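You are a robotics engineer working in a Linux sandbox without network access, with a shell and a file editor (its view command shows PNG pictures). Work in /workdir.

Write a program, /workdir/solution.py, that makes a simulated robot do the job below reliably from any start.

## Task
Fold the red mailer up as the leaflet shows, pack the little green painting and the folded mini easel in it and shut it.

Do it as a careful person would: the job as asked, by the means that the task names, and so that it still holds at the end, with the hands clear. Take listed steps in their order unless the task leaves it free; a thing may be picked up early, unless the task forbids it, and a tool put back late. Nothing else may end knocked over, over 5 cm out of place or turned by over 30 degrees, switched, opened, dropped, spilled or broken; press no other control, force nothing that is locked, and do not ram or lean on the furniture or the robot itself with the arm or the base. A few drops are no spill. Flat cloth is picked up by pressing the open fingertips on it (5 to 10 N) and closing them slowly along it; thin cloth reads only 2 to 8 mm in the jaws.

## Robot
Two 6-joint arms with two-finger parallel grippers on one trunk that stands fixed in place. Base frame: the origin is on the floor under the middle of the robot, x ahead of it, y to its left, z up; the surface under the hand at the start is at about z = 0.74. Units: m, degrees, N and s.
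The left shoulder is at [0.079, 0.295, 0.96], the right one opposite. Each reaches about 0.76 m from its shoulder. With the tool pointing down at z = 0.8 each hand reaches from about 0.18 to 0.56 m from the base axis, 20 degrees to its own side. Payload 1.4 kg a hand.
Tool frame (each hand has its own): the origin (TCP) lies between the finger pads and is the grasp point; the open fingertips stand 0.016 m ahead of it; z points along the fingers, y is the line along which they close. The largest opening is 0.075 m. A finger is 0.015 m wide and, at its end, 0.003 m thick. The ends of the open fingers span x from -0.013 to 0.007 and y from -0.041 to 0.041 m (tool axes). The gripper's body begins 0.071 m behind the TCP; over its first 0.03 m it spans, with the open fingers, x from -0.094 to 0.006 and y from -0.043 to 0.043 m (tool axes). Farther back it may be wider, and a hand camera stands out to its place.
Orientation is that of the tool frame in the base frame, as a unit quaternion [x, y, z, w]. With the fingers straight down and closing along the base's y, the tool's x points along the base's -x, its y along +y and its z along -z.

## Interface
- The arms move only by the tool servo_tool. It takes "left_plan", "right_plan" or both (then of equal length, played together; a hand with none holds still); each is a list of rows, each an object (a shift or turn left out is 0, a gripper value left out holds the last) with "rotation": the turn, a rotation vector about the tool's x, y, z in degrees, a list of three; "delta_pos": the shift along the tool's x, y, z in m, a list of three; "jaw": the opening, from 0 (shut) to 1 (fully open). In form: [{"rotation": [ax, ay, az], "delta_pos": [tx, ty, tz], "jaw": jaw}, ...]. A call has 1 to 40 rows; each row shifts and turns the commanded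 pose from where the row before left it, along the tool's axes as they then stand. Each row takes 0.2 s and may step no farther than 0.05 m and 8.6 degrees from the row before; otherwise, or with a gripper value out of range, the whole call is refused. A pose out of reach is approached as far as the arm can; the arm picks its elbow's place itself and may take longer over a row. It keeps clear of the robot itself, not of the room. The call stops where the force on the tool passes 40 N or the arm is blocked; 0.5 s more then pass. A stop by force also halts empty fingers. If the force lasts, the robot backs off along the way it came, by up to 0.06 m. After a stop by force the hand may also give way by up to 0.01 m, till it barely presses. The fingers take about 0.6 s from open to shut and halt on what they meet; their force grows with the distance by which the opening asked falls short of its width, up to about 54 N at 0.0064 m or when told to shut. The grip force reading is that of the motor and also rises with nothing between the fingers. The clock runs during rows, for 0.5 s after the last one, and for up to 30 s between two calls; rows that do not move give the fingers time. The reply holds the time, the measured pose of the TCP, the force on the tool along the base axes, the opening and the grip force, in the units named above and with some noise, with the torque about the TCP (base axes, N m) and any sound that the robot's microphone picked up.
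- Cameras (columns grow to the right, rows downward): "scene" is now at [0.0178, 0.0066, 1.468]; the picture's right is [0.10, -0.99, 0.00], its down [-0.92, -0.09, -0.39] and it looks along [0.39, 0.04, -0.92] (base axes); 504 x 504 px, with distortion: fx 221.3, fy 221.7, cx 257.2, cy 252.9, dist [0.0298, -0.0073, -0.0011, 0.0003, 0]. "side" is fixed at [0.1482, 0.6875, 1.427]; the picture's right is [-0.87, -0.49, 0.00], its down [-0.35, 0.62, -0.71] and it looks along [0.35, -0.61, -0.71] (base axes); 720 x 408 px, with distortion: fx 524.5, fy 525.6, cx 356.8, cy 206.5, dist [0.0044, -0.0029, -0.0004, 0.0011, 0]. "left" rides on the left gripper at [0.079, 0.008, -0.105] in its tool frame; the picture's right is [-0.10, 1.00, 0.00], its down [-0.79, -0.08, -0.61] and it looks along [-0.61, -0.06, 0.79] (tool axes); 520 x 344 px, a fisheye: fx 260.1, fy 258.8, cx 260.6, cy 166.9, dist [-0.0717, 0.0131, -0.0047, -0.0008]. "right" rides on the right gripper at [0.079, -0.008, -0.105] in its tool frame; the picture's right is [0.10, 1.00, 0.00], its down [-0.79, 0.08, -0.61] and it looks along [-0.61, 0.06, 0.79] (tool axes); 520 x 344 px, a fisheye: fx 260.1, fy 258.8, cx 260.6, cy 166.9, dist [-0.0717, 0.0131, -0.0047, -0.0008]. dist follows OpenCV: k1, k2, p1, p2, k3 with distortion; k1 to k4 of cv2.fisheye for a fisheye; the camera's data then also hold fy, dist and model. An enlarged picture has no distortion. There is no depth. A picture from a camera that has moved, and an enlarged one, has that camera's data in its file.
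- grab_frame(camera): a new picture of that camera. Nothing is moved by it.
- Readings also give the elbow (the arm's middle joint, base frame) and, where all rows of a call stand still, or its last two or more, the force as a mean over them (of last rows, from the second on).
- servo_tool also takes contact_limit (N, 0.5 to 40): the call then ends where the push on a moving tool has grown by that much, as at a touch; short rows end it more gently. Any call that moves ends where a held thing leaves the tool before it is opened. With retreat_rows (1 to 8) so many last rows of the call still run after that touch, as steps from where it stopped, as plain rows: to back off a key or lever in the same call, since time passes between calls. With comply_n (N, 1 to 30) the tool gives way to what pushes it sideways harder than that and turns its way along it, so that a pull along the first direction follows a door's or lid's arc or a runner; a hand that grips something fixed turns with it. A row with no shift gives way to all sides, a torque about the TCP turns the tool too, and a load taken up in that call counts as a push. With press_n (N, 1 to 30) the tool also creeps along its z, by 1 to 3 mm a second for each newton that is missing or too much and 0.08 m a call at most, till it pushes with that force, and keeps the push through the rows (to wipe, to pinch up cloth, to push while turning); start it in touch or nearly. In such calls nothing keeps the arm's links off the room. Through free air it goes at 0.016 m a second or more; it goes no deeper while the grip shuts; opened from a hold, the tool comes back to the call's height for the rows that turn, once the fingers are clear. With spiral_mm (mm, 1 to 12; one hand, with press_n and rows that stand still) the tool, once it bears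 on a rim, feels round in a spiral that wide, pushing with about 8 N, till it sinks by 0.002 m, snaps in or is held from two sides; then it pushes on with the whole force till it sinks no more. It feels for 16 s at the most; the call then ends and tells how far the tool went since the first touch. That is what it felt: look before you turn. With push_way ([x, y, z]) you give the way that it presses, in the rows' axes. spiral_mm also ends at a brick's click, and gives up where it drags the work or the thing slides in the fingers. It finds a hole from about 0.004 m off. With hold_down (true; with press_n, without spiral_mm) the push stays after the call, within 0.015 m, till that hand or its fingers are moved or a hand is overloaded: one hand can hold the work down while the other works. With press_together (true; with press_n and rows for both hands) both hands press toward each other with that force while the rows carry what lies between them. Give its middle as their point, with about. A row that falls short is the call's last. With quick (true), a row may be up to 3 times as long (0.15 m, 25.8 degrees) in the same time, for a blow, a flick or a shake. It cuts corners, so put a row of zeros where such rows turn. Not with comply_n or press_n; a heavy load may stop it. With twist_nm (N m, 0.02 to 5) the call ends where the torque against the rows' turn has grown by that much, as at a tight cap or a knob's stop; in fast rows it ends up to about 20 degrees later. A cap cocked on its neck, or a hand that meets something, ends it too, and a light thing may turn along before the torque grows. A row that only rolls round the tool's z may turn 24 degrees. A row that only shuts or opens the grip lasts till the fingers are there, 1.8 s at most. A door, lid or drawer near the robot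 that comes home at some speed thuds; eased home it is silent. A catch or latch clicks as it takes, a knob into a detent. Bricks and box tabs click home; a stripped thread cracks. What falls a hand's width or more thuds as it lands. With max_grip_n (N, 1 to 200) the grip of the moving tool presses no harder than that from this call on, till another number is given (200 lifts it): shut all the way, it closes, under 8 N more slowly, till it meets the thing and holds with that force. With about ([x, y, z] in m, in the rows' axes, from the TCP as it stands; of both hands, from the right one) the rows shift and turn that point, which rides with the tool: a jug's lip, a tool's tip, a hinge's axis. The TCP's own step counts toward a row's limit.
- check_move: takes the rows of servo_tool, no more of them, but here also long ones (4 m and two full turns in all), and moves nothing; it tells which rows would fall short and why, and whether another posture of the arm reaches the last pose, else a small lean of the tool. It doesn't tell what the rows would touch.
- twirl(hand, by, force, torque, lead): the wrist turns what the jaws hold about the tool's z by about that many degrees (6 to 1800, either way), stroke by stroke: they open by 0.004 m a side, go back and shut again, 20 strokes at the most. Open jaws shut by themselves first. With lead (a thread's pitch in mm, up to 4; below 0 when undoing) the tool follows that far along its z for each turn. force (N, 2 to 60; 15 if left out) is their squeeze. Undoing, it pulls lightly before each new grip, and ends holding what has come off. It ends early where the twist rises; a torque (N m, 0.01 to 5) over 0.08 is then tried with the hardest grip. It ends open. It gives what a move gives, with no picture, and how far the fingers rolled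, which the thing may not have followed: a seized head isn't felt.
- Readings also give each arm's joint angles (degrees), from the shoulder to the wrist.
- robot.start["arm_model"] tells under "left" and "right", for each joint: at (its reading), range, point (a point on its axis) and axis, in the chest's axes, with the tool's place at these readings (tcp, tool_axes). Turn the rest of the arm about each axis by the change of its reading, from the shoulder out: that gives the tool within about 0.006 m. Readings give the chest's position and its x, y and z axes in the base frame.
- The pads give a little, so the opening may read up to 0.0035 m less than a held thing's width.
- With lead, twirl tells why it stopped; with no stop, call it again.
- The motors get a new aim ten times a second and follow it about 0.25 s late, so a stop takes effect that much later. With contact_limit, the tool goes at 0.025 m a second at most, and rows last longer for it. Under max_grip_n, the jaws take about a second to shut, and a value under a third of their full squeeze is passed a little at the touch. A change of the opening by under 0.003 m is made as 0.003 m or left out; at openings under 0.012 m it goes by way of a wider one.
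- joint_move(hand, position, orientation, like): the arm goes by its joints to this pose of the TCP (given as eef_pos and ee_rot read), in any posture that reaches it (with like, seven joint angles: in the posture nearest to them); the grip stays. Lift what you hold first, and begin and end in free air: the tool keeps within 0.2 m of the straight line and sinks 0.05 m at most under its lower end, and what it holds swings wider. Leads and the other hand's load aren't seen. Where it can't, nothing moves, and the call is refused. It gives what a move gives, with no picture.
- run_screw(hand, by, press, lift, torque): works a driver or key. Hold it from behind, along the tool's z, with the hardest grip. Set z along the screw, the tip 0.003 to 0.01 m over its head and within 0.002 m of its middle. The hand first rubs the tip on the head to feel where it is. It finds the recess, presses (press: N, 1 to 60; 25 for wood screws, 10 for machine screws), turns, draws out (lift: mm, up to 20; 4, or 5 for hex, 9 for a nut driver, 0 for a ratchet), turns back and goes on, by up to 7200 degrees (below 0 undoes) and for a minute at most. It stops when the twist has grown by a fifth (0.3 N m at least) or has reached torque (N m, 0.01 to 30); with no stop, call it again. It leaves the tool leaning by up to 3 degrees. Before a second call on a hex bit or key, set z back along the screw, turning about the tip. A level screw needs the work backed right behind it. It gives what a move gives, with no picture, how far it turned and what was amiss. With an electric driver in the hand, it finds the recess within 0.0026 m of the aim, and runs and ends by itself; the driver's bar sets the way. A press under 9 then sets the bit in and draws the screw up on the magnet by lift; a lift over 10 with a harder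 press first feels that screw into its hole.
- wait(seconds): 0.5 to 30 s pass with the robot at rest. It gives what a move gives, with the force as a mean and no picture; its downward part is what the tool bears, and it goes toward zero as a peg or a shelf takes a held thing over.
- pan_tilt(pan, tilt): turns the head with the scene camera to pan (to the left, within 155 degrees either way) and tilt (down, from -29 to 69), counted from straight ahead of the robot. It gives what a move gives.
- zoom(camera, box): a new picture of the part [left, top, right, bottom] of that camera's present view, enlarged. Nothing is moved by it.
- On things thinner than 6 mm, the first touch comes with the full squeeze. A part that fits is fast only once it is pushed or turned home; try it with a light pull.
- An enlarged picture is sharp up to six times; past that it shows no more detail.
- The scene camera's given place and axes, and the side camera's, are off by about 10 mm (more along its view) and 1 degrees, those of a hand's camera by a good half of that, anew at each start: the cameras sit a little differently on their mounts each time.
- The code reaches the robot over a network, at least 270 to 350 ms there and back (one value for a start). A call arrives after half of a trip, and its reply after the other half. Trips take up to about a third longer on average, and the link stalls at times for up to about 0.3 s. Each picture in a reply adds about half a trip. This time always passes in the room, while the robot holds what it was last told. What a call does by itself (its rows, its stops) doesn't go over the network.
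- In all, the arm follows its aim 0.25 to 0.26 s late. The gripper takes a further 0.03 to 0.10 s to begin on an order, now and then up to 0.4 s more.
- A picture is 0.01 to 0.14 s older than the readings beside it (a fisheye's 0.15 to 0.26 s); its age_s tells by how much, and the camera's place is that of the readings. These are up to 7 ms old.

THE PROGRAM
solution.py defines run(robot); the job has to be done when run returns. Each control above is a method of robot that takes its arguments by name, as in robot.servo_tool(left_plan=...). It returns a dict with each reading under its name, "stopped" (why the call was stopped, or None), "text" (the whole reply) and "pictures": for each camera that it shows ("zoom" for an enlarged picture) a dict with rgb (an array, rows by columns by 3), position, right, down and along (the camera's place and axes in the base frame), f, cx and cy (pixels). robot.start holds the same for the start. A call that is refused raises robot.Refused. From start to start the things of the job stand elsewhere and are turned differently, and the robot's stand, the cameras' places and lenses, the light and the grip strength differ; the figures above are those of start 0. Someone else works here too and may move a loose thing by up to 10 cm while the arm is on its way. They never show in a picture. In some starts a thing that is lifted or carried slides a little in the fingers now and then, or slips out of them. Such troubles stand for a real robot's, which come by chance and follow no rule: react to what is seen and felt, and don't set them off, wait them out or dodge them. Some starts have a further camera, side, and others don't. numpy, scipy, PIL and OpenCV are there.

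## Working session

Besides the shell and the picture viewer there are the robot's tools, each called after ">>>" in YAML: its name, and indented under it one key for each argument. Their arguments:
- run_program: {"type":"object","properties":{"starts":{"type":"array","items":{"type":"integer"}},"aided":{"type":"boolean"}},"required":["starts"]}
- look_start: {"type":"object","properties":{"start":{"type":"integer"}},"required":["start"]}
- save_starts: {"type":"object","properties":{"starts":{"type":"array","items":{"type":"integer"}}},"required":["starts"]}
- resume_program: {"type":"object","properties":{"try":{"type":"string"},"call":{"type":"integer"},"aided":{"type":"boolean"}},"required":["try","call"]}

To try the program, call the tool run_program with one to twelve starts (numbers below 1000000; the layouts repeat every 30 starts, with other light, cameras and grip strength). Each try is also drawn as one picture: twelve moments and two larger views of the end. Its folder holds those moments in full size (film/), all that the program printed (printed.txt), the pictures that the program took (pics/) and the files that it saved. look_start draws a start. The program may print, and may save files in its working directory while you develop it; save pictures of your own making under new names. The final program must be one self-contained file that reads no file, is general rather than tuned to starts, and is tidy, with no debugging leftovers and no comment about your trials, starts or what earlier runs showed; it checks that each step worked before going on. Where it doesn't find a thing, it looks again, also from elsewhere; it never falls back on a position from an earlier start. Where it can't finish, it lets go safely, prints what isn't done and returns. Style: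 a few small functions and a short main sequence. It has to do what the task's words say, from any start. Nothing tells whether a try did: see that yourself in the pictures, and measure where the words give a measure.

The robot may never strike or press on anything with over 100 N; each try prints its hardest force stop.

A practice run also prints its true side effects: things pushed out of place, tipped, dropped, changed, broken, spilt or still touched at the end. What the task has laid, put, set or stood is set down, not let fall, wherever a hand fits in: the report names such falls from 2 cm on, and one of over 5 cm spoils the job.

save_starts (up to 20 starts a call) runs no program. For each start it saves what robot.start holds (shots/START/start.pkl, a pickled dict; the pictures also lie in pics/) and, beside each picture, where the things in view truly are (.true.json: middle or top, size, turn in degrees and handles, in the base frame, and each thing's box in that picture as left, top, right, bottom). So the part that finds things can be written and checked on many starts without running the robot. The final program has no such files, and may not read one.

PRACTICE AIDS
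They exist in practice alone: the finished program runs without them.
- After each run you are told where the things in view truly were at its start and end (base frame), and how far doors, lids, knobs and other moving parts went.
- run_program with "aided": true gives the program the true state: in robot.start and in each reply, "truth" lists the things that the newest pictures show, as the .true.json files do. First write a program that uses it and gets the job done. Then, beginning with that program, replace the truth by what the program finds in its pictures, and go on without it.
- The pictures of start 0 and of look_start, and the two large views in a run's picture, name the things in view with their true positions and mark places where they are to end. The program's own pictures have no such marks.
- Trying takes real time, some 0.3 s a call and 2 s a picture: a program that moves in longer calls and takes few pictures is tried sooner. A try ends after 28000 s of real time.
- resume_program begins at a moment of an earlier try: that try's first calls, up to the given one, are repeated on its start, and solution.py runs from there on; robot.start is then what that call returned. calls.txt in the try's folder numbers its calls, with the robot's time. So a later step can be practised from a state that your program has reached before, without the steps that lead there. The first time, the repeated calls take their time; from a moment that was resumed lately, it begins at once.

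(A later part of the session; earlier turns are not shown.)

>>> run_program:
  starts: [90,95,100,104,107,111,116,119]
  aided: true

```text
start 90: the program ran to its end; ended at 611 s after 270 calls; force stops 1, the hardest at 40 N; side effects: none; picture: runs/110_start90/film.png
truly, at the start (base frame, m): red mailer middle [0.389, 0.192, 0.741], turned -138.0 degrees; little green painting middle [0.347, -0.11, 0.748], turned -13.0 degrees; red mailer inside top [0.392, 0.189, 0.743], turned -138.0 degrees; folded mini easel middle [0.502, -0.123, 0.749], turned -153.0 degrees; red mailer front wall middle [0.332, 0.256, 0.741], turned to 0.0 degrees (shut 90.0, open 0.0); red mailer right front ear middle [0.251, 0.182, 0.741], turned to -0.0 degrees (shut 90.0, open 0.0); red mailer right outer wall middle [0.301, 0.113, 0.741], turned to -0.0 degrees (shut 90.0, open 0.0); red mailer right wall top middle [0.276, 0.092, 0.741], turned to 0.0 degrees (shut 90.0, open 0.0); red mailer left front ear middle [0.415, 0.328, 0.741], turned to -0.0 degrees (shut 90.0, open 0.0); red mailer back wall middle [0.446, 0.127, 0.741], turned to -0.0 degrees (shut 90.0, open 0.0); red mailer left outer wall middle [0.477, 0.27, 0.741], turned to -0.0 degrees (shut 90.0, open 0.0); red mailer right back ear middle [0.363, 0.056, 0.741], turned to 0.0 degrees (shut 90.0, open 0.0); red mailer right inner wall middle [0.252, 0.07, 0.741], turned to 0.0 degrees (shut 90.0, open 0.0); red mailer left wall top middle [0.502, 0.292, 0.741], turned to 0.0 degrees (shut 90.0, open 0.0); red mailer left back ear middle [0.528, 0.201, 0.741], turned to 0.0 degrees (shut 90.0, open 0.0); poured clock face middle [0.615, -0.585, 0.788], turned -90.0 degrees
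truly, at the end (base frame, m): red mailer middle [0.404, -0.032, 0.741], turned -91.0 degrees; little green painting middle [0.407, -0.475, 0.748], turned -115.0 degrees; red mailer inside top [0.408, -0.032, 0.743], turned -91.0 degrees; folded mini easel middle [0.402, -0.391, 0.749], turned -103.0 degrees; catch beaker middle [0.335, 0.465, 0.775], turned -90.0 degrees; thumb nut middle [0.431, 0.465, 0.757], turned -90.0 degrees; thumb nut middle [0.483, 0.465, 0.757], turned -90.0 degrees; spacer tube middle [0.529, 0.465, 0.787], turned -90.0 degrees; red mailer right inner wall middle [0.4, -0.215, 0.742], turned to -0.0 degrees (shut 90.0, open 0.0); peg board middle [0.505, 0.465, 0.753], turned -90.0 degrees; drain hopper middle [0.335, 0.69, 0.765], turned -90.0 degrees; red mailer right wall top middle [0.401, -0.183, 0.742], turned to -0.1 degrees (shut 90.0, open 0.0); red mailer right front ear middle [0.317, -0.14, 0.746], turned to -0.7 degrees (shut 90.0, open 0.0); spacer tube middle [0.579, 0.465, 0.787], turned -90.0 degrees; red mailer right outer wall middle [0.401, -0.15, 0.742], turned to 0.0 degrees (shut 90.0, open 0.0); red mailer left inner wall middle [0.408, 0.151, 0.742], turned to 0.0 degrees (shut 90.0, open 0.0)
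truly, parts that move: red mailer front wall turns from 90 (shut) to 0 (open) degrees: 0 at the start, 0 to 18.4 on the way, 9.7 at the end; red mailer right front ear turns from 90 (shut) to 0 (open) degrees: -0 at the start, -0.7 to 0.1 on the way, -0.7 at the end; red mailer right outer wall turns from 90 (shut) to 0 (open) degrees: -0 at the start, -0 to 0.1 on the way, 0 at the end; red mailer right wall top turns from 90 (shut) to 0 (open) degrees: 0 at the start, -0.1 to 0.3 on the way, -0.1 at the end; red mailer left front ear turns from 90 (shut) to 0 (open) degrees: -0 at the start, -0 to 0.4 on the way, 0.3 at the end; red mailer back wall turns from 90 (shut) to 0 (open) degrees: -0 at the start, -0 to 0.8 on the way, 0 at the end; red mailer left outer wall turns from 90 (shut) to 0 (open) degrees: -0 at the start, -0 to 0.4 on the way, 0.1 at the end; red mailer right back ear turns from 90 (shut) to 0 (open) degrees: 0 at the start, 0 to 0.4 on the way, 0.3 at the end
Trying again: the right front ear does not fold.
Trying again: the right front ear does not fold.
Not done: folding the mailer, packing the painting and the easel, shutting the lid, because the right front ear does not fold.

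start 95: the program ran to its end; ended at 1325 s after 595 calls; force stops 2, the hardest at 40 N; side effects: none; picture: runs/110_start95/film.png
truly, at the start (base frame, m): red mailer middle [0.385, 0.215, 0.741], turned -75.0 degrees; little green painting middle [0.294, -0.012, 0.748], turned -44.0 degrees; red mailer inside top [0.388, 0.216, 0.743], turned -75.0 degrees; folded mini easel middle [0.467, -0.094, 0.749], turned -11.0 degrees; red mailer front wall middle [0.302, 0.192, 0.741], turned to 0.0 degrees (shut 90.0, open 0.0); red mailer left front ear middle [0.274, 0.298, 0.741], turned to -0.0 degrees (shut 90.0, open 0.0); red mailer left outer wall middle [0.353, 0.329, 0.741], turned to -0.0 degrees (shut 90.0, open 0.0); red mailer left wall top middle [0.345, 0.36, 0.741], turned to 0.0 degrees (shut 90.0, open 0.0); red mailer left inner wall middle [0.336, 0.392, 0.741], turned to 0.0 degrees (shut 90.0, open 0.0); red mailer back wall middle [0.468, 0.238, 0.741], turned to -0.0 degrees (shut 90.0, open 0.0); red mailer left back ear middle [0.437, 0.343, 0.741], turned to 0.0 degrees (shut 90.0, open 0.0); red mailer right front ear middle [0.332, 0.087, 0.741], turned to -0.0 degrees (shut 90.0, open 0.0); red mailer right outer wall middle [0.416, 0.101, 0.741], turned to -0.0 degrees (shut 90.0, open 0.0); catch beaker middle [0.285, 0.465, 0.775], turned -90.0 degrees; red mailer right wall top middle [0.424, 0.07, 0.741], turned to 0.0 degrees (shut 90.0, open 0.0); thumb nut middle [0.381, 0.465, 0.757], turned -90.0 degrees
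truly, at the end (base frame, m): red mailer middle [0.419, 0.01, 0.741], turned -89.0 degrees; little green painting middle [0.421, -0.024, 0.751], turned -86.0 degrees; red mailer inside top [0.423, 0.01, 0.743], turned -89.0 degrees; folded mini easel middle [0.425, 0.038, 0.752], turned -87.0 degrees; catch beaker middle [0.285, 0.465, 0.775], turned -90.0 degrees; thumb nut middle [0.381, 0.465, 0.757], turned -90.0 degrees; thumb nut middle [0.433, 0.465, 0.757], turned -90.0 degrees; spacer tube middle [0.479, 0.465, 0.787], turned -90.0 degrees; peg board middle [0.455, 0.465, 0.753], turned -90.0 degrees; spacer tube middle [0.529, 0.465, 0.787], turned -90.0 degrees; drain hopper middle [0.285, 0.69, 0.765], turned -90.0 degrees; poured clock face middle [0.565, -0.585, 0.788], turned -90.0 degrees; round rest middle [0.565, -0.585, 0.762], turned -90.0 degrees; red mailer left wall top middle [0.418, 0.095, 0.801], turned to 81.5 degrees (shut 90.0, open 0.0); red mailer left front ear middle [0.386, 0.094, 0.77], turned to 89.5 degrees (shut 90.0, open 0.0); red mailer right wall top middle [0.42, -0.076, 0.8], turned to 91.1 degrees (shut 90.0, open 0.0)
truly, parts that move: red mailer front wall turns from 90 (shut) to 0 (open) degrees: 0 at the start, 0 to 159.9 on the way, 89.3 at the end; red mailer left front ear turns from 90 (shut) to 0 (open) degrees: -0 at the start, -74.9 to 172 on the way, 89.5 at the end; red mailer left outer wall turns from 90 (shut) to 0 (open) degrees: -0 at the start, -0 to 90.5 on the way, 89.6 at the end; red mailer left wall top turns from 90 (shut) to 0 (open) degrees: 0 at the start, -0.3 to 98.2 on the way, 81.5 at the end; red mailer left inner wall turns from 90 (shut) to 0 (open) degrees: 0 at the start, -0.2 to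 105.6 on the way, 97.7 at the end; red mailer back wall turns from 90 (shut) to 0 (open) degrees: -0 at the start, -0 to 92.4 on the way, 90.9 at the end; red mailer left back ear turns from 90 (shut) to 0 (open) degrees: 0 at the start, -0.1 to 172 on the way, 89.5 at the end; red mailer right front ear turns from 90 (shut) to 0 (open) degrees: -0 at the start, -74.9 to 172 on the way, 89.5 at the end
Trying again: the mailer's front panel is not folded.
Trying again: the left front ear does not fold.
Trying again: the left front ear does not fold.

start 100: the program ran to its end; ended at 544 s after 238 calls; force stops 2, the hardest at 40 N; side effects: none; picture: runs/110_start100/film.png
truly, at the start (base frame, m): red mailer middle [0.473, 0.159, 0.741], turned -95.0 degrees; little green painting middle [0.449, -0.148, 0.748], turned 38.0 degrees; red mailer inside top [0.477, 0.159, 0.743], turned -95.0 degrees; folded mini easel middle [0.646, -0.089, 0.749], turned -153.0 degrees; catch beaker middle [0.485, 0.465, 0.775], turned -90.0 degrees; drain hopper middle [0.485, 0.69, 0.765], turned -90.0 degrees; red mailer left inner wall middle [0.487, 0.342, 0.741], turned to 0.0 degrees (shut 90.0, open 0.0); thumb nut middle [0.581, 0.465, 0.757], turned -90.0 degrees; red mailer left front ear middle [0.397, 0.275, 0.741], turned to -0.0 degrees (shut 90.0, open 0.0); red mailer left wall top middle [0.485, 0.31, 0.741], turned to 0.0 degrees (shut 90.0, open 0.0); red mailer left outer wall middle [0.482, 0.277, 0.741], turned to -0.0 degrees (shut 90.0, open 0.0); thumb nut middle [0.633, 0.465, 0.757], turned -90.0 degrees; peg board middle [0.655, 0.465, 0.753], turned -90.0 degrees; spacer tube middle [0.679, 0.465, 0.787], turned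 -90.0 degrees; red mailer left back ear middle [0.566, 0.262, 0.741], turned to 0.0 degrees (shut 90.0, open 0.0); red mailer front wall middle [0.387, 0.166, 0.741], turned to -0.0 degrees (shut 90.0, open 0.0)
truly, at the end (base frame, m): red mailer middle [0.497, -0.036, 0.741], turned -90.0 degrees; little green painting middle [0.457, -0.482, 0.748], turned 60.0 degrees; red mailer inside top [0.501, -0.036, 0.743], turned -90.0 degrees; folded mini easel middle [0.486, -0.397, 0.749], turned -121.0 degrees; catch beaker middle [0.485, 0.465, 0.775], turned -90.0 degrees; thumb nut middle [0.581, 0.465, 0.757], turned -90.0 degrees; red mailer right inner wall middle [0.497, -0.219, 0.742], turned to 0.0 degrees (shut 90.0, open 0.0); red mailer right front ear middle [0.413, -0.145, 0.746], turned to -0.8 degrees (shut 90.0, open 0.0); drain hopper middle [0.485, 0.69, 0.765], turned -90.0 degrees; red mailer right wall top middle [0.497, -0.187, 0.742], turned to -0.0 degrees (shut 90.0, open 0.0); red mailer right outer wall middle [0.497, -0.154, 0.742], turned to 0.0 degrees (shut 90.0, open 0.0); red mailer left inner wall middle [0.498, 0.147, 0.742], turned to 0.0 degrees (shut 90.0, open 0.0); thumb nut middle [0.633, 0.465, 0.757], turned -90.0 degrees; red mailer left front ear middle [0.413, 0.074, 0.747], turned to 0.1 degrees (shut 90.0, open 0.0)
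truly, parts that move: red mailer left inner wall turns from 90 (shut) to 0 (open) degrees: 0 at the start, 0 to 0.2 on the way, 0 at the end; red mailer left front ear turns from 90 (shut) to 0 (open) degrees: -0 at the start, -0 to 0.1 on the way, 0.1 at the end; red mailer left wall top turns from 90 (shut) to 0 (open) degrees: 0 at the start, -0.2 to 0 on the way, -0.1 at the end; red mailer left outer wall turns from 90 (shut) to 0 (open) degrees: -0 at the start, -0 to 0.7 on the way, 0.1 at the end; red mailer left back ear turns from 90 (shut) to 0 (open) degrees: 0 at the start, 0 to 0.4 on the way, 0.3 at the end; red mailer front wall turns from 90 (shut) to 0 (open) degrees: -0 at the start, -0 to 23.8 on the way, 10.9 at the end; red mailer right inner wall turns from 90 (shut) to 0 (open) degrees: 0 at the start, 0 to 0 on the way, 0 at the end; red mailer right wall top turns from 90 (shut) to 0 (open) degrees: 0 at the start, 0 to 0 on the way, -0 at the end
Trying again: the right front ear does not fold.
Trying again: the right front ear does not fold.
Not done: folding the mailer, packing the painting and the easel, shutting the lid, because the right front ear does not fold.

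start 104: the program ran to its end; ended at 521 s after 225 calls; force stops 1, the hardest at 40 N; side effects: none; picture: runs/110_start104/film.png
truly, at the start (base frame, m): red mailer middle [0.397, 0.016, 0.741], turned -98.0 degrees; little green painting middle [0.405, -0.271, 0.748], turned 179.0 degrees; red mailer inside top [0.401, 0.016, 0.743], turned -98.0 degrees; folded mini easel middle [0.51, -0.235, 0.749], turned -61.0 degrees; red mailer front wall middle [0.312, 0.029, 0.741], turned to 0.0 degrees (shut 90.0, open 0.0); red mailer left front ear middle [0.329, 0.137, 0.741], turned to -0.0 degrees (shut 90.0, open 0.0); red mailer right front ear middle [0.297, -0.08, 0.741], turned to -0.0 degrees (shut 90.0, open 0.0); red mailer left outer wall middle [0.414, 0.133, 0.741], turned to -0.0 degrees (shut 90.0, open 0.0); red mailer right outer wall middle [0.38, -0.1, 0.741], turned to -0.0 degrees (shut 90.0, open 0.0); red mailer left wall top middle [0.419, 0.166, 0.741], turned to 0.0 degrees (shut 90.0, open 0.0); red mailer right wall top middle [0.375, -0.133, 0.741], turned to 0.0 degrees (shut 90.0, open 0.0); red mailer back wall middle [0.482, 0.004, 0.741], turned to -0.0 degrees (shut 90.0, open 0.0); red mailer left inner wall middle [0.423, 0.198, 0.741], turned to 0.0 degrees (shut 90.0, open 0.0); red mailer right inner wall middle [0.37, -0.165, 0.741], turned to 0.0 degrees (shut 90.0, open 0.0); red mailer left back ear middle [0.496, 0.113, 0.741], turned to 0.0 degrees (shut 90.0, open 0.0); red mailer right back ear middle [0.465, -0.104, 0.741], turned to 0.0 degrees (shut 90.0, open 0.0)
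truly, at the end (base frame, m): red mailer middle [0.413, -0.029, 0.741], turned -91.0 degrees; little green painting middle [0.41, -0.481, 0.748], turned 62.0 degrees; red mailer inside top [0.417, -0.029, 0.743], turned -91.0 degrees; folded mini easel middle [0.406, -0.395, 0.749], turned -104.0 degrees; catch beaker middle [0.335, 0.315, 0.775], turned -90.0 degrees; drain hopper middle [0.335, 0.54, 0.765], turned -90.0 degrees; thumb nut middle [0.431, 0.315, 0.757], turned -90.0 degrees; thumb nut middle [0.483, 0.315, 0.757], turned -90.0 degrees; spacer tube middle [0.529, 0.315, 0.787], turned -90.0 degrees; red mailer right inner wall middle [0.41, -0.212, 0.742], turned to -0.0 degrees (shut 90.0, open 0.0); peg board middle [0.505, 0.315, 0.753], turned -90.0 degrees; red mailer right wall top middle [0.411, -0.18, 0.742], turned to 0.2 degrees (shut 90.0, open 0.0); red mailer right front ear middle [0.327, -0.138, 0.746], turned to -0.6 degrees (shut 90.0, open 0.0); spacer tube middle [0.579, 0.315, 0.787], turned -90.0 degrees; red mailer left inner wall middle [0.416, 0.154, 0.742], turned to -0.0 degrees (shut 90.0, open 0.0); red mailer right outer wall middle [0.411, -0.147, 0.742], turned to 0.1 degrees (shut 90.0, open 0.0)
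truly, parts that move: red mailer front wall turns from 90 (shut) to 0 (open) degrees: 0 at the start, 0 to 18.9 on the way, 9.2 at the end; red mailer left front ear turns from 90 (shut) to 0 (open) degrees: -0 at the start, -0 to -0 on the way, 0 at the end; red mailer right front ear turns from 90 (shut) to 0 (open) degrees: -0 at the start, -0.6 to 0.1 on the way, -0.6 at the end; red mailer left outer wall turns from 90 (shut) to 0 (open) degrees: -0 at the start, -0 to 0.2 on the way, 0.1 at the end; red mailer right outer wall turns from 90 (shut) to 0 (open) degrees: -0 at the start, -0 to 0.2 on the way, 0.1 at the end; red mailer left wall top turns from 90 (shut) to 0 (open) degrees: 0 at the start, 0 to 0 on the way, -0 at the end; red mailer right wall top turns from 90 (shut) to 0 (open) degrees: 0 at the start, 0 to 0.4 on the way, 0.2 at the end; red mailer back wall turns from 90 (shut) to 0 (open) degrees: -0 at the start, -0 to 0.8 on the way, 0 at the end
Trying again: the right front ear does not fold.
Trying again: the right front ear does not fold.
Not done: folding the mailer, packing the painting and the easel, shutting the lid, because the right front ear does not fold.

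start 107: the program ran to its end; ended at 716 s after 311 calls; force stops 1, the hardest at 40 N; side effects: none; picture: runs/110_start107/film.png
truly, at the start (base frame, m): red mailer middle [0.39, 0.097, 0.741], turned -169.0 degrees; little green painting middle [0.296, -0.206, 0.748], turned -31.0 degrees; red mailer inside top [0.391, 0.093, 0.743], turned -169.0 degrees; folded mini easel middle [0.437, -0.234, 0.749], turned 113.0 degrees; red mailer front wall middle [0.374, 0.181, 0.741], turned to 0.0 degrees (shut 90.0, open 0.0); red mailer right front ear middle [0.266, 0.16, 0.741], turned to -0.0 degrees (shut 90.0, open 0.0); red mailer left front ear middle [0.482, 0.2, 0.741], turned to -0.0 degrees (shut 90.0, open 0.0); red mailer right outer wall middle [0.274, 0.075, 0.741], turned to -0.0 degrees (shut 90.0, open 0.0); red mailer right lid wing middle [0.324, -0.09, 0.741], turned to 0.0 degrees (shut 90.0, open 0.0); red mailer left outer wall middle [0.506, 0.119, 0.741], turned to -0.0 degrees (shut 90.0, open 0.0); red mailer right wall top middle [0.242, 0.069, 0.741], turned to -0.0 degrees (shut 90.0, open 0.0); red mailer back wall middle [0.406, 0.012, 0.741], turned to -0.0 degrees (shut 90.0, open 0.0); catch beaker middle [0.335, 0.365, 0.775], turned -90.0 degrees; red mailer left wall top middle [0.538, 0.125, 0.741], turned to 0.0 degrees (shut 90.0, open 0.0); red mailer tuck flap middle [0.436, -0.15, 0.741], turned to -0.0 degrees (shut 90.0, open 0.0); red mailer right back ear middle [0.298, -0.006, 0.741], turned to 0.0 degrees (shut 90.0, open 0.0)
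truly, at the end (base frame, m): red mailer middle [0.396, -0.049, 0.741], turned -81.0 degrees; little green painting middle [0.411, -0.481, 0.748], turned -118.0 degrees; red mailer inside top [0.4, -0.048, 0.743], turned -81.0 degrees; folded mini easel middle [0.415, -0.386, 0.749], turned 74.0 degrees; catch beaker middle [0.335, 0.365, 0.775], turned -90.0 degrees; thumb nut middle [0.431, 0.365, 0.757], turned -90.0 degrees; drain hopper middle [0.335, 0.59, 0.765], turned -90.0 degrees; thumb nut middle [0.483, 0.365, 0.757], turned -90.0 degrees; spacer tube middle [0.529, 0.365, 0.787], turned -90.0 degrees; peg board middle [0.505, 0.365, 0.753], turned -90.0 degrees; red mailer right inner wall middle [0.425, -0.23, 0.743], turned to 0.0 degrees (shut 90.0, open 0.0); red mailer right wall top middle [0.42, -0.198, 0.742], turned to -0.0 degrees (shut 90.0, open 0.0); spacer tube middle [0.579, 0.365, 0.787], turned -90.0 degrees; red mailer right front ear middle [0.371, -0.136, 0.775], turned to 96.1 degrees (shut 90.0, open 0.0); red mailer right outer wall middle [0.415, -0.166, 0.742], turned to 0.6 degrees (shut 90.0, open 0.0); red mailer left inner wall middle [0.367, 0.132, 0.742], turned to 0.0 degrees (shut 90.0, open 0.0)
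truly, parts that move: red mailer front wall turns from 90 (shut) to 0 (open) degrees: 0 at the start, -0.1 to 157.5 on the way, 76.5 at the end; red mailer right front ear turns from 90 (shut) to 0 (open) degrees: -0 at the start, -67.4 to 172 on the way, 96.1 at the end; red mailer left front ear turns from 90 (shut) to 0 (open) degrees: -0 at the start, -67.4 to 129.1 on the way, 74.5 at the end; red mailer right outer wall turns from 90 (shut) to 0 (open) degrees: -0 at the start, -0.1 to 0.9 on the way, 0.6 at the end; red mailer right lid wing turns from 90 (shut) to 0 (open) degrees: 0 at the start, 0 to 0.3 on the way, 0.3 at the end; red mailer left outer wall turns from 90 (shut) to 0 (open) degrees: -0 at the start, -0 to 0.2 on the way, 0.1 at the end; red mailer right wall top turns from 90 (shut) to 0 (open) degrees: -0 at the start, -0.3 to -0 on the way, -0 at the end; red mailer back wall turns from 90 (shut) to 0 (open) degrees: -0 at the start, -0 to 0.2 on the way, 0.1 at the end
Trying again: the mailer's front panel is not folded.
Trying again: the left front ear does not fold.
Trying again: the left front ear does not fold.
Not done: folding the mailer, packing the painting and the easel, shutting the lid, because the left front ear does not fold.

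start 111: the program ran to its end; ended at 512 s after 238 calls; force stops 2, the hardest at 40 N; side effects: none; picture: runs/110_start111/film.png
truly, at the start (base frame, m): red mailer middle [0.445, 0.24, 0.741], turned -67.0 degrees; little green painting middle [0.68, -0.009, 0.748], turned -74.0 degrees; red mailer inside top [0.449, 0.242, 0.743], turned -67.0 degrees; folded mini easel middle [0.381, -0.058, 0.749], turned 41.0 degrees; catch beaker middle [0.385, 0.515, 0.775], turned -90.0 degrees; drain hopper middle [0.385, 0.74, 0.765], turned -90.0 degrees; red mailer left inner wall middle [0.372, 0.408, 0.741], turned to 0.0 degrees (shut 90.0, open 0.0); thumb nut middle [0.481, 0.515, 0.757], turned -90.0 degrees; red mailer left wall top middle [0.385, 0.378, 0.741], turned to 0.0 degrees (shut 90.0, open 0.0); thumb nut middle [0.533, 0.515, 0.757], turned -90.0 degrees; red mailer left outer wall middle [0.398, 0.348, 0.741], turned to -0.0 degrees (shut 90.0, open 0.0); poured clock face middle [0.665, -0.535, 0.788], turned -90.0 degrees; red mailer left front ear middle [0.324, 0.307, 0.741], turned to -0.0 degrees (shut 90.0, open 0.0); round rest middle [0.665, -0.535, 0.762], turned -90.0 degrees; spacer tube middle [0.579, 0.515, 0.787], turned -90.0 degrees; peg board middle [0.555, 0.515, 0.753], turned -90.0 degrees
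truly, at the end (base frame, m): red mailer middle [0.493, -0.032, 0.741], turned -85.0 degrees; little green painting middle [0.456, -0.476, 0.748], turned -113.0 degrees; red mailer inside top [0.497, -0.032, 0.743], turned -85.0 degrees; folded mini easel middle [0.452, -0.38, 0.749], turned 77.0 degrees; catch beaker middle [0.385, 0.515, 0.775], turned -90.0 degrees; thumb nut middle [0.481, 0.515, 0.757], turned -90.0 degrees; thumb nut middle [0.533, 0.515, 0.757], turned -90.0 degrees; spacer tube middle [0.579, 0.515, 0.787], turned -90.0 degrees; peg board middle [0.555, 0.515, 0.753], turned -90.0 degrees; red mailer right front ear middle [0.418, -0.149, 0.745], turned to 0.1 degrees (shut 90.0, open 0.0); drain hopper middle [0.385, 0.74, 0.765], turned -90.0 degrees; red mailer right inner wall middle [0.508, -0.215, 0.742], turned to 0.0 degrees (shut 90.0, open 0.0); red mailer right wall top middle [0.505, -0.183, 0.742], turned to -0.1 degrees (shut 90.0, open 0.0); red mailer left inner wall middle [0.478, 0.15, 0.743], turned to 0.3 degrees (shut 90.0, open 0.0); spacer tube middle [0.629, 0.515, 0.787], turned -90.0 degrees; red mailer right outer wall middle [0.503, -0.15, 0.742], turned to 0.3 degrees (shut 90.0, open 0.0)
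truly, parts that move: red mailer left inner wall turns from 90 (shut) to 0 (open) degrees: 0 at the start, -0.1 to 0.4 on the way, 0.3 at the end; red mailer left wall top turns from 90 (shut) to 0 (open) degrees: 0 at the start, -0.2 to 0 on the way, -0.1 at the end; red mailer left outer wall turns from 90 (shut) to 0 (open) degrees: -0 at the start, -0 to 0.8 on the way, 0.8 at the end; red mailer left front ear turns from 90 (shut) to 0 (open) degrees: -0 at the start, -0 to 0.1 on the way, 0.1 at the end; red mailer left back ear turns from 90 (shut) to 0 (open) degrees: 0 at the start, -0.1 to 0.4 on the way, 0.4 at the end; red mailer front wall turns from 90 (shut) to 0 (open) degrees: 0 at the start, 0 to 7.9 on the way, 7.9 at the end; red mailer back wall turns from 90 (shut) to 0 (open) degrees: -0 at the start, -0 to 0.1 on the way, 0.1 at the end; red mailer left lid wing turns from 90 (shut) to 0 (open) degrees: 0 at the start, 0 to 0.2 on the way, 0.2 at the end
Trying again: the painting is not in the hand.
Trying again: the mailer's front panel is not folded.
Trying again: the mailer's front panel is not folded.
Not done: folding the mailer, packing the painting and the easel, shutting the lid, because the mailer's front panel is not folded.

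start 116: the program ran to its end; ended at 698 s after 309 calls; force stops 1, the hardest at 40 N; side effects: none; picture: runs/110_start116/film.png
truly, at the start (base frame, m): red mailer middle [0.479, -0.042, 0.741], turned 28.0 degrees; little green painting middle [0.405, -0.289, 0.748], turned -106.0 degrees; red mailer inside top [0.477, -0.038, 0.743], turned 28.0 degrees; folded mini easel middle [0.592, -0.23, 0.749], turned 96.0 degrees; red mailer left lid wing middle [0.311, 0.062, 0.741], turned to 0.0 degrees (shut 90.0, open 0.0); red mailer lid middle [0.398, 0.108, 0.741], turned to -0.0 degrees (shut 90.0, open 0.0); red mailer tuck flap middle [0.359, 0.179, 0.741], turned to -0.0 degrees (shut 90.0, open 0.0); red mailer left back ear middle [0.342, -0.02, 0.741], turned to 0.0 degrees (shut 90.0, open 0.0); red mailer left inner wall middle [0.318, -0.129, 0.741], turned to 0.0 degrees (shut 90.0, open 0.0); red mailer back wall middle [0.438, 0.034, 0.741], turned to -0.0 degrees (shut 90.0, open 0.0); red mailer left front ear middle [0.423, -0.168, 0.741], turned to -0.0 degrees (shut 90.0, open 0.0); red mailer left wall top middle [0.346, -0.114, 0.741], turned to 0.0 degrees (shut 90.0, open 0.0); red mailer left outer wall middle [0.375, -0.098, 0.741], turned to -0.0 degrees (shut 90.0, open 0.0); red mailer right lid wing middle [0.484, 0.156, 0.741], turned to 0.0 degrees (shut 90.0, open 0.0); catch beaker middle [0.335, 0.315, 0.775], turned -90.0 degrees; red mailer right back ear middle [0.535, 0.085, 0.741], turned to 0.0 degrees (shut 90.0, open 0.0)
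truly, at the end (base frame, m): red mailer middle [0.412, -0.036, 0.741], turned -86.0 degrees; little green painting middle [0.414, -0.48, 0.748], turned -118.0 degrees; red mailer inside top [0.416, -0.036, 0.743], turned -86.0 degrees; folded mini easel middle [0.417, -0.388, 0.749], turned 75.0 degrees; catch beaker middle [0.335, 0.315, 0.775], turned -90.0 degrees; drain hopper middle [0.335, 0.54, 0.765], turned -90.0 degrees; thumb nut middle [0.431, 0.315, 0.757], turned -90.0 degrees; thumb nut middle [0.483, 0.315, 0.757], turned -90.0 degrees; spacer tube middle [0.529, 0.315, 0.787], turned -90.0 degrees; peg board middle [0.505, 0.315, 0.753], turned -90.0 degrees; red mailer right inner wall middle [0.426, -0.219, 0.742], turned to 0.1 degrees (shut 90.0, open 0.0); red mailer right front ear middle [0.336, -0.152, 0.745], turned to -0.6 degrees (shut 90.0, open 0.0); red mailer right wall top middle [0.423, -0.187, 0.742], turned to -0.1 degrees (shut 90.0, open 0.0); spacer tube middle [0.579, 0.315, 0.787], turned -90.0 degrees; red mailer left inner wall middle [0.398, 0.146, 0.742], turned to 0.1 degrees (shut 90.0, open 0.0); red mailer right outer wall middle [0.421, -0.154, 0.742], turned to 0.0 degrees (shut 90.0, open 0.0)
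truly, parts that move: red mailer left lid wing turns from 90 (shut) to 0 (open) degrees: 0 at the start, -0.1 to 0.3 on the way, 0.1 at the end; red mailer lid turns from 90 (shut) to 0 (open) degrees: -0 at the start, -0 to -0 on the way, -0 at the end; red mailer tuck flap turns from 90 (shut) to 0 (open) degrees: -0 at the start, -0 to 0.4 on the way, 0.4 at the end; red mailer left back ear turns from 90 (shut) to 0 (open) degrees: 0 at the start, 0 to 0.4 on the way, 0.3 at the end; red mailer left inner wall turns from 90 (shut) to 0 (open) degrees: 0 at the start, 0 to 0.7 on the way, 0.1 at the end; red mailer back wall turns from 90 (shut) to 0 (open) degrees: -0 at the start, -0 to 0.6 on the way, 0 at the end; red mailer left front ear turns from 90 (shut) to 0 (open) degrees: -0 at the start, -0 to 0.3 on the way, 0.3 at the end; red mailer left wall top turns from 90 (shut) to 0 (open) degrees: 0 at the start, -0.5 to 0 on the way, -0.1 at the end
Trying again: the right front ear does not fold.
Trying again: the right front ear does not fold.
Not done: folding the mailer, packing the painting and the easel, shutting the lid, because the right front ear does not fold.

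start 119: the program ran to its end; ended at 563 s after 237 calls; force stops 0; side effects: none; picture: runs/110_start119/film.png
truly, at the start (base frame, m): red mailer middle [0.443, -0.004, 0.741], turned -86.0 degrees; little green painting middle [0.659, -0.191, 0.748], turned 83.0 degrees; red mailer inside top [0.447, -0.003, 0.743], turned -86.0 degrees; folded mini easel middle [0.664, -0.301, 0.749], turned -21.0 degrees; red mailer right front ear middle [0.366, -0.119, 0.741], turned to -0.0 degrees (shut 90.0, open 0.0); catch beaker middle [0.435, 0.365, 0.775], turned -90.0 degrees; red mailer right inner wall middle [0.455, -0.186, 0.741], turned to 0.0 degrees (shut 90.0, open 0.0); red mailer right wall top middle [0.453, -0.154, 0.741], turned to 0.0 degrees (shut 90.0, open 0.0); red mailer right outer wall middle [0.451, -0.121, 0.741], turned to -0.0 degrees (shut 90.0, open 0.0); drain hopper middle [0.435, 0.59, 0.765], turned -90.0 degrees; red mailer front wall middle [0.358, -0.009, 0.741], turned to 0.0 degrees (shut 90.0, open 0.0); thumb nut middle [0.531, 0.365, 0.757], turned -90.0 degrees; red mailer right back ear middle [0.535, -0.107, 0.741], turned to 0.0 degrees (shut 90.0, open 0.0); red mailer left inner wall middle [0.431, 0.179, 0.741], turned to 0.0 degrees (shut 90.0, open 0.0); thumb nut middle [0.583, 0.365, 0.757], turned -90.0 degrees; red mailer left wall top middle [0.433, 0.147, 0.741], turned to 0.0 degrees (shut 90.0, open 0.0)
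truly, at the end (base frame, m): red mailer middle [0.451, -0.019, 0.742], turned -106.0 degrees; little green painting middle [0.413, -0.48, 0.748], turned 63.0 degrees; red mailer inside top [0.454, -0.02, 0.743], turned -106.0 degrees; folded mini easel middle [0.43, -0.388, 0.749], turned -87.0 degrees; catch beaker middle [0.435, 0.365, 0.775], turned -90.0 degrees; drain hopper middle [0.435, 0.59, 0.765], turned -90.0 degrees; thumb nut middle [0.531, 0.365, 0.757], turned -90.0 degrees; red mailer right inner wall middle [0.399, -0.194, 0.742], turned to 0.1 degrees (shut 90.0, open 0.0); red mailer right wall top middle [0.408, -0.163, 0.742], turned to 0.3 degrees (shut 90.0, open 0.0); thumb nut middle [0.583, 0.365, 0.757], turned -90.0 degrees; red mailer right front ear middle [0.381, -0.109, 0.769], turned to 32.6 degrees (shut 90.0, open 0.0); red mailer right outer wall middle [0.417, -0.132, 0.742], turned to 0.0 degrees (shut 90.0, open 0.0); red mailer left front ear middle [0.414, 0.102, 0.771], turned to -37.2 degrees (shut 90.0, open 0.0); spacer tube middle [0.629, 0.365, 0.787], turned -90.0 degrees; peg board middle [0.605, 0.365, 0.753], turned -90.0 degrees; red mailer left inner wall middle [0.502, 0.157, 0.742], turned to 0.0 degrees (shut 90.0, open 0.0)
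truly, parts that move: red mailer right front ear turns from 90 (shut) to 0 (open) degrees: -0 at the start, -67.4 to 92.8 on the way, 32.6 at the end; red mailer right inner wall turns from 90 (shut) to 0 (open) degrees: 0 at the start, 0 to 0.1 on the way, 0.1 at the end; red mailer right wall top turns from 90 (shut) to 0 (open) degrees: 0 at the start, -0.1 to 0.3 on the way, 0.3 at the end; red mailer right outer wall turns from 90 (shut) to 0 (open) degrees: -0 at the start, -0 to 0.2 on the way, 0 at the end; red mailer front wall turns from 90 (shut) to 0 (open) degrees: 0 at the start, 0 to 157.5 on the way, 94.2 at the end; red mailer right back ear turns from 90 (shut) to 0 (open) degrees: 0 at the start, -0.1 to 0.2 on the way, 0.2 at the end; red mailer left inner wall turns from 90 (shut) to 0 (open) degrees: 0 at the start, 0 to 0.2 on the way, 0 at the end; red mailer left wall top turns from 90 (shut) to 0 (open) degrees: 0 at the start, -0.1 to 0 on the way, -0.1 at the end
Trying again: the right front ear does not fold.
Trying again: the right front ear does not fold.
Not done: folding the mailer, packing the painting and the easel, shutting the lid, because the right front ear does not fold.
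```

```bash
cd /workdir; for k in 90 100 104 111 116; do echo == $k; grep -A7 -m1 "pre  |" runs/110_start$k/log.txt | sed 's/^.*  pre /pre /' | cut -c1-150; done; for k in 95 107 119; do echo == $k; grep -A44 -m1 "pre  |" runs/110_start$k/log.txt | sed 's/^.*  pre /pre /' | grep -v "^   1[34][0-9] "| cut -c1-150; done
```

```text
== 90
pre  | R[4 -4 1] f[5 -11 18] g0.0 L[2 -2 -1] f[3 1 25] g0.0
   pried front=12 | R[-3 25 -8] f[1 -1 1] g0.0 L[2 -2 -1] f[3 1 24] g0.0
#13 curl_front 0 1 y0  front=12  | g 0 0 f 22 27
   >> stopped in row 11 (left hand): the force on the tool passed its limit at 40 N (the readings are from after the stop); the commanded pose is now 
   136 141 front=14 | R[4 -3 -6] f[1 -2 1] g0.0 L[3 3 -3] f[5 3 23] g0.0
   140 147  | R[9 -9 -13] f[0 0 2] g0.0 L[3 3 -3] f[4 1 23] g0.0
   144 163  | R[14 -17 -21] f[1 -1 1] g0.0 L[2 3 -3] f[3 2 22] g0.0
   rel  | R[2 -1 -2] f[-1 1 -1] g0.0 L[2 3 -3] f[4 2 22] g0.0
== 100
pre  | R[5 3 -3] f[2 -10 1] g0.0 L[3 -4 -3] f[4 -1 25] g0.0
   pried front=14 | R[9 -2 -6] f[4 -16 2] g0.0 L[2 -4 -2] f[5 6 21] g0.0
#8 curl_front 0 2 y1  front=13  | g 0 0 f 17 26
   >> stopped in row 3 (left hand): the force on the tool passed its limit at 40 N (the readings are from after the stop); the commanded pose is now t
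   >> stopped in row 11 (left hand): the force on the tool passed its limit at 40 N (the readings are from after the stop); the commanded pose is now 
   >> stopped in row 3 (left hand): the force on the tool passed its limit at 40 N (the readings are from after the stop); the commanded pose is now t
   136 139 front=16 | R[5 -2 -4] f[1 -2 1] g0.0 L[2 10 -1] f[3 2 18] g0.0
   140 146  | R[10 -9 -12] f[1 -2 1] g0.0 L[2 10 -1] f[5 1 19] g0.0
== 104
pre  | R[5 -5 1] f[5 -12 19] g0.0 L[3 -4 -2] f[3 1 25] g0.0
   pried front=12 | R[-4 25 -8] f[0 -2 1] g0.0 L[3 -4 -2] f[4 0 26] g0.0
#7 curl_front 0 1 y0  front=11  | g 0 0 f 23 26
   >> stopped in row 11 (left hand): the force on the tool passed its limit at 40 N (the readings are from after the stop); the commanded pose is now 
   136 139 front=14 | R[2 -3 -5] f[1 -1 1] g0.0 L[2 1 -1] f[4 1 21] g0.0
   140 145  | R[7 -8 -11] f[0 -1 1] g0.0 L[2 1 -1] f[4 1 22] g0.0
   144 158  | R[12 -15 -18] f[0 -1 0] g0.0 L[2 1 -1] f[5 0 21] g0.0
   rel  | R[2 -3 -3] f[-2 1 -1] g0.0 L[2 1 -1] f[4 1 19] g0.0
== 111
pre  | R[3 2 2] f[3 -11 7] g0.0 L[2 -5 -3] f[4 -2 27] g0.0
   >> stopped in row 7 (left hand): the force on the tool passed its limit at 40 N (the readings are from after the stop); the commanded pose is now t
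   pried  | R[2 1 -1] f[3 -15 6] g0.0 L[1 -3 -3] f[2 4 23] g0.2
#13 curl_front 1 3 y1    | g 0 0 f 16 27
Trying again: the mailer's front panel is not folded.
#14 attempt 0 -0 y-0    | g 75 75 f 1 3
pre  | R[3 -1 1] f[4 -9 12] g0.0 L[2 -5 -3] f[5 -1 26] g0.0
   >> stopped in row 9 (left hand): the force on the tool passed its limit at 40 N (the readings are from after the stop); the commanded pose is now t
== 116
pre  | R[5 -5 1] f[5 -11 17] g0.0 L[3 -5 -2] f[5 1 25] g0.0
   pried front=11 | R[-2 27 -7] f[1 -2 0] g0.0 L[3 -6 -2] f[6 2 27] g0.0
#18 curl_front 0 0 y0  front=11  | g 0 0 f 21 28
   >> stopped in row 10 (left hand): the force on the tool passed its limit at 40 N (the readings are from after the stop); the commanded pose is now 
   136 137 front=13 | R[3 -4 -4] f[1 -1 1] g0.0 L[1 0 -1] f[4 -1 22] g0.0
   140 146  | R[7 -12 -13] f[1 -2 1] g0.0 L[1 0 -1] f[3 0 22] g0.0
   144 158  | R[11 -19 -20] f[0 -1 0] g0.0 L[1 0 -1] f[3 0 22] g0.0
   rel  | R[0 -4 -3] f[-1 2 -2] g0.0 L[1 0 -1] f[4 0 22] g0.0
== 95
pre  | R[4 -5 1] f[3 -11 14] g0.0 L[3 -2 -2] f[3 1 24] g0.0
   pried front=10 | R[-2 29 -8] f[1 -3 1] g0.0 L[2 -2 -1] f[2 1 25] g0.0
#12 curl_front 0 1 y0  front=9  | g 0 0 f 18 25
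Trying again: the mailer's front panel is not folded.
#13 attempt -0 0 y0    | g 75 75 f 2 1
pre  | R[4 -3 1] f[2 -11 11] g0.0 L[2 -4 -2] f[2 0 25] g0.0
   pried front=58 | R[3 2 -3] f[2 -8 2] g0.0 L[2 -4 -2] f[2 1 24] g0.0
#14 curl_front 0 0 y0  front=29  | g 0 0 f 16 25
   152 161 front=160 rfe=-73 lfe=-73 | R[4 -10 -11] f[3 -5 19] g0.0 L[2 -5 -3] f[3 -2 24] g0.0
   rel front=96 rfe=-43 lfe=-43 | R[2 0 0] f[-1 2 -2] g0.0 L[2 -5 -3] f[3 -1 26] g0.0
#15 stand_front 0 1 y-0    | g 0 0 f 23 26
   e45 front=94 rfe=35 | R[0 -6 -3] f[0 -1 0] g0.0 L[4 -4 -2] f[3 1 24] g0.0
   pinched front=91 rfe=172 | R[10 -3 -3] f[8 2 2] g4.6 L[3 -3 -2] f[3 0 24] g0.0
   rel front=89 rfe=97 | R[1 2 0] f[0 1 -1] g39.5 L[3 -3 -2] f[2 1 23] g0.0
#16 fold_front_ear -0 1 y0  front=88  | g 40 0 f 9 24
   e45 front=92 lfe=47 | R[2 -5 -1] f[2 1 24] g0.0 L[-3 2 2] f[2 -2 1] g0.0
   >> stopped in row 13 (right hand): the force on the tool passed its limit at 40 N (the readings are from after the stop); the commanded pose is now
   pinched front=90 lfe=92 | R[6 -5 -2] f[7 0 28] g0.0 L[23 -6 -12] f[15 1 7] g0.0
   rel front=83 lfe=51 | R[7 -6 -2] f[6 1 29] g0.0 L[-2 3 0] f[0 0 -1] g39.2
Trying again: the left front ear does not fold.
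#17 attempt 6 1 y4  front=82  | g 74 75 f 30 17
   e45  | R[2 -6 -1] f[3 1 25] g0.0 L[-2 3 4] f[0 -2 1] g0.0
   pinched front=92 lfe=5 | R[3 -5 -1] f[4 1 26] g0.0 L[7 -5 -4] f[7 0 3] g2.1
   rel lfe=21 | R[3 -5 -1] f[4 1 25] g0.0 L[0 2 1] f[0 0 -1] g39.5
Trying again: the left front ear does not fold.
#18 attempt 0 -0 y0  front=77  front:77/92 | g 75 74 f 27 7
   e45 lfe=48 | R[2 -6 -2] f[3 1 26] g0.0 L[-2 2 2] f[1 -2 1] g0.0
   pinched lfe=172 | R[2 -6 -2] f[4 0 26] g0.0 L[13 -4 -7] f[10 1 8] g4.2
   rel front=90 lfe=97 | R[2 -6 -2] f[4 0 26] g0.0 L[0 3 0] f[-1 0 -2] g39.9
#19 fold_front_ear -0 -0 y0  front=65  front:65/90 | g 0 40 f 27 13
pre  | R[-3 -4 -1] f[10 -3 10] g0.0 L[2 -2 -4] f[4 -8 26] g0.0
   pried rbe=46 | R[0 -4 -3] f[7 -3 5] g0.0 L[2 -2 -4] f[3 -6 25] g0.0
#20 fold_back_ear 2 2 y-0  rbe=90  front:65/90 | g 0 0 f 14 27
pre rbe=91 | R[3 -4 -4] f[4 -7 25] g0.0 L[0 -6 0] f[9 1 11] g0.0
   pried lbe=46 | R[3 -3 -4] f[4 -7 25] g0.0 L[0 -6 -2] f[8 -4 5] g0.0
#23 fold_back_ear -2 4 y0  lbe=90  front:66/90 | g 0 0 f 28 14
pre lbe=91 | R[-3 -2 -2] f[10 -4 4] g0.0 L[2 -6 -2] f[6 -1 27] g0.0
   pried rt=17 ri=31 | R[-1 -2 -2] f[8 -3 4] g0.0 L[2 -6 -2] f[5 -2 27] g0.0
#24 curl_side 0 -0 y0  ri=15  front:66/90 | g 0 0 f 11 28
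pre rt=3 ri=12 | R[3 -6 -2] f[4 -2 28] g0.0 L[-3 0 -1] f[10 -3 1] g0.0
   pried lt=18 li=30 | R[3 -6 -2] f[5 -2 27] g0.0 L[-2 0 0] f[7 -2 4] g0.0
== 107
pre  | R[6 -4 1] f[5 -10 18] g0.0 L[1 -2 -2] f[3 1 24] g0.0
   pried front=9 | R[-2 29 -8] f[1 -2 1] g0.0 L[1 -2 -2] f[3 1 24] g0.0
#14 curl_front 0 -0 y0  front=10  | g 0 0 f 21 25
Trying again: the mailer's front panel is not folded.
#15 attempt -0 0 y-0    | g 74 75 f 2 1
pre  | R[5 -2 1] f[5 -11 16] g0.0 L[1 -2 -2] f[2 1 23] g0.0
   pried front=56 | R[4 1 -4] f[1 -8 2] g0.0 L[1 -2 -2] f[3 0 24] g0.0
#16 curl_front 0 0 y0  front=28  | g 0 0 f 21 25
   rel front=94 rfe=-38 lfe=-38 | R[1 -1 -1] f[-2 1 -1] g0.0 L[2 -4 -3] f[5 -1 25] g0.0
#17 stand_front 1 1 y-0    | g 0 0 f 24 27
   e45 rfe=44 | R[0 0 0] f[2 -3 2] g0.0 L[1 -4 -2] f[3 -1 25] g0.0
   pinched front=92 rfe=172 | R[12 -3 -6] f[10 1 6] g4.6 L[1 -4 -2] f[3 1 24] g0.0
   rel front=89 rfe=97 | R[-2 4 1] f[1 0 -2] g39.7 L[1 -4 -2] f[3 1 25] g0.0
#18 fold_front_ear -0 0 y-0    | g 40 0 f 12 25
   e45 front=92 lfe=47 | R[2 -3 -1] f[3 1 24] g0.0 L[-2 2 1] f[1 -2 1] g0.0
   pinched lfe=104 | R[5 -3 -1] f[6 1 28] g0.0 L[27 -7 -13] f[15 2 2] g0.0
   rel front=90 lfe=63 | R[5 -3 -1] f[5 0 27] g0.0 L[-2 3 1] f[0 0 -1] g39.4
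Trying again: the left front ear does not fold.
#19 attempt 4 -0 y2    | g 75 75 f 28 15
   e45  | R[2 -2 -1] f[4 1 26] g0.0 L[-3 6 4] f[0 -1 2] g0.0
   pinched front=91 lfe=110 | R[5 -3 -1] f[6 1 27] g0.0 L[27 -6 -11] f[17 2 8] g0.0
   rel front=86 lfe=63 | R[6 -4 -1] f[6 1 27] g0.0 L[-3 2 1] f[0 0 -1] g39.7
Trying again: the left front ear does not fold.
#20 attempt 4 -2 y4    | g 75 74 f 28 19
   e45  | R[2 -2 -1] f[3 1 24] g0.0 L[-4 5 5] f[0 -1 1] g0.0
   >> stopped in row 11 (right hand): the force on the tool passed its limit at 40 N (the readings are from after the stop); the commanded pose is now
   pinched front=73 lfe=129 | R[5 -5 -1] f[5 0 25] g0.0 L[1 3 1] f[0 3 -2] g0.0
   rel front=76 lfe=74 | R[5 -5 -1] f[5 0 25] g0.0 L[-1 3 3] f[1 0 -1] g39.4
Not done: folding the mailer, packing the painting and the easel, shutting the lid, because the left front ear does not fold.
== 119
```

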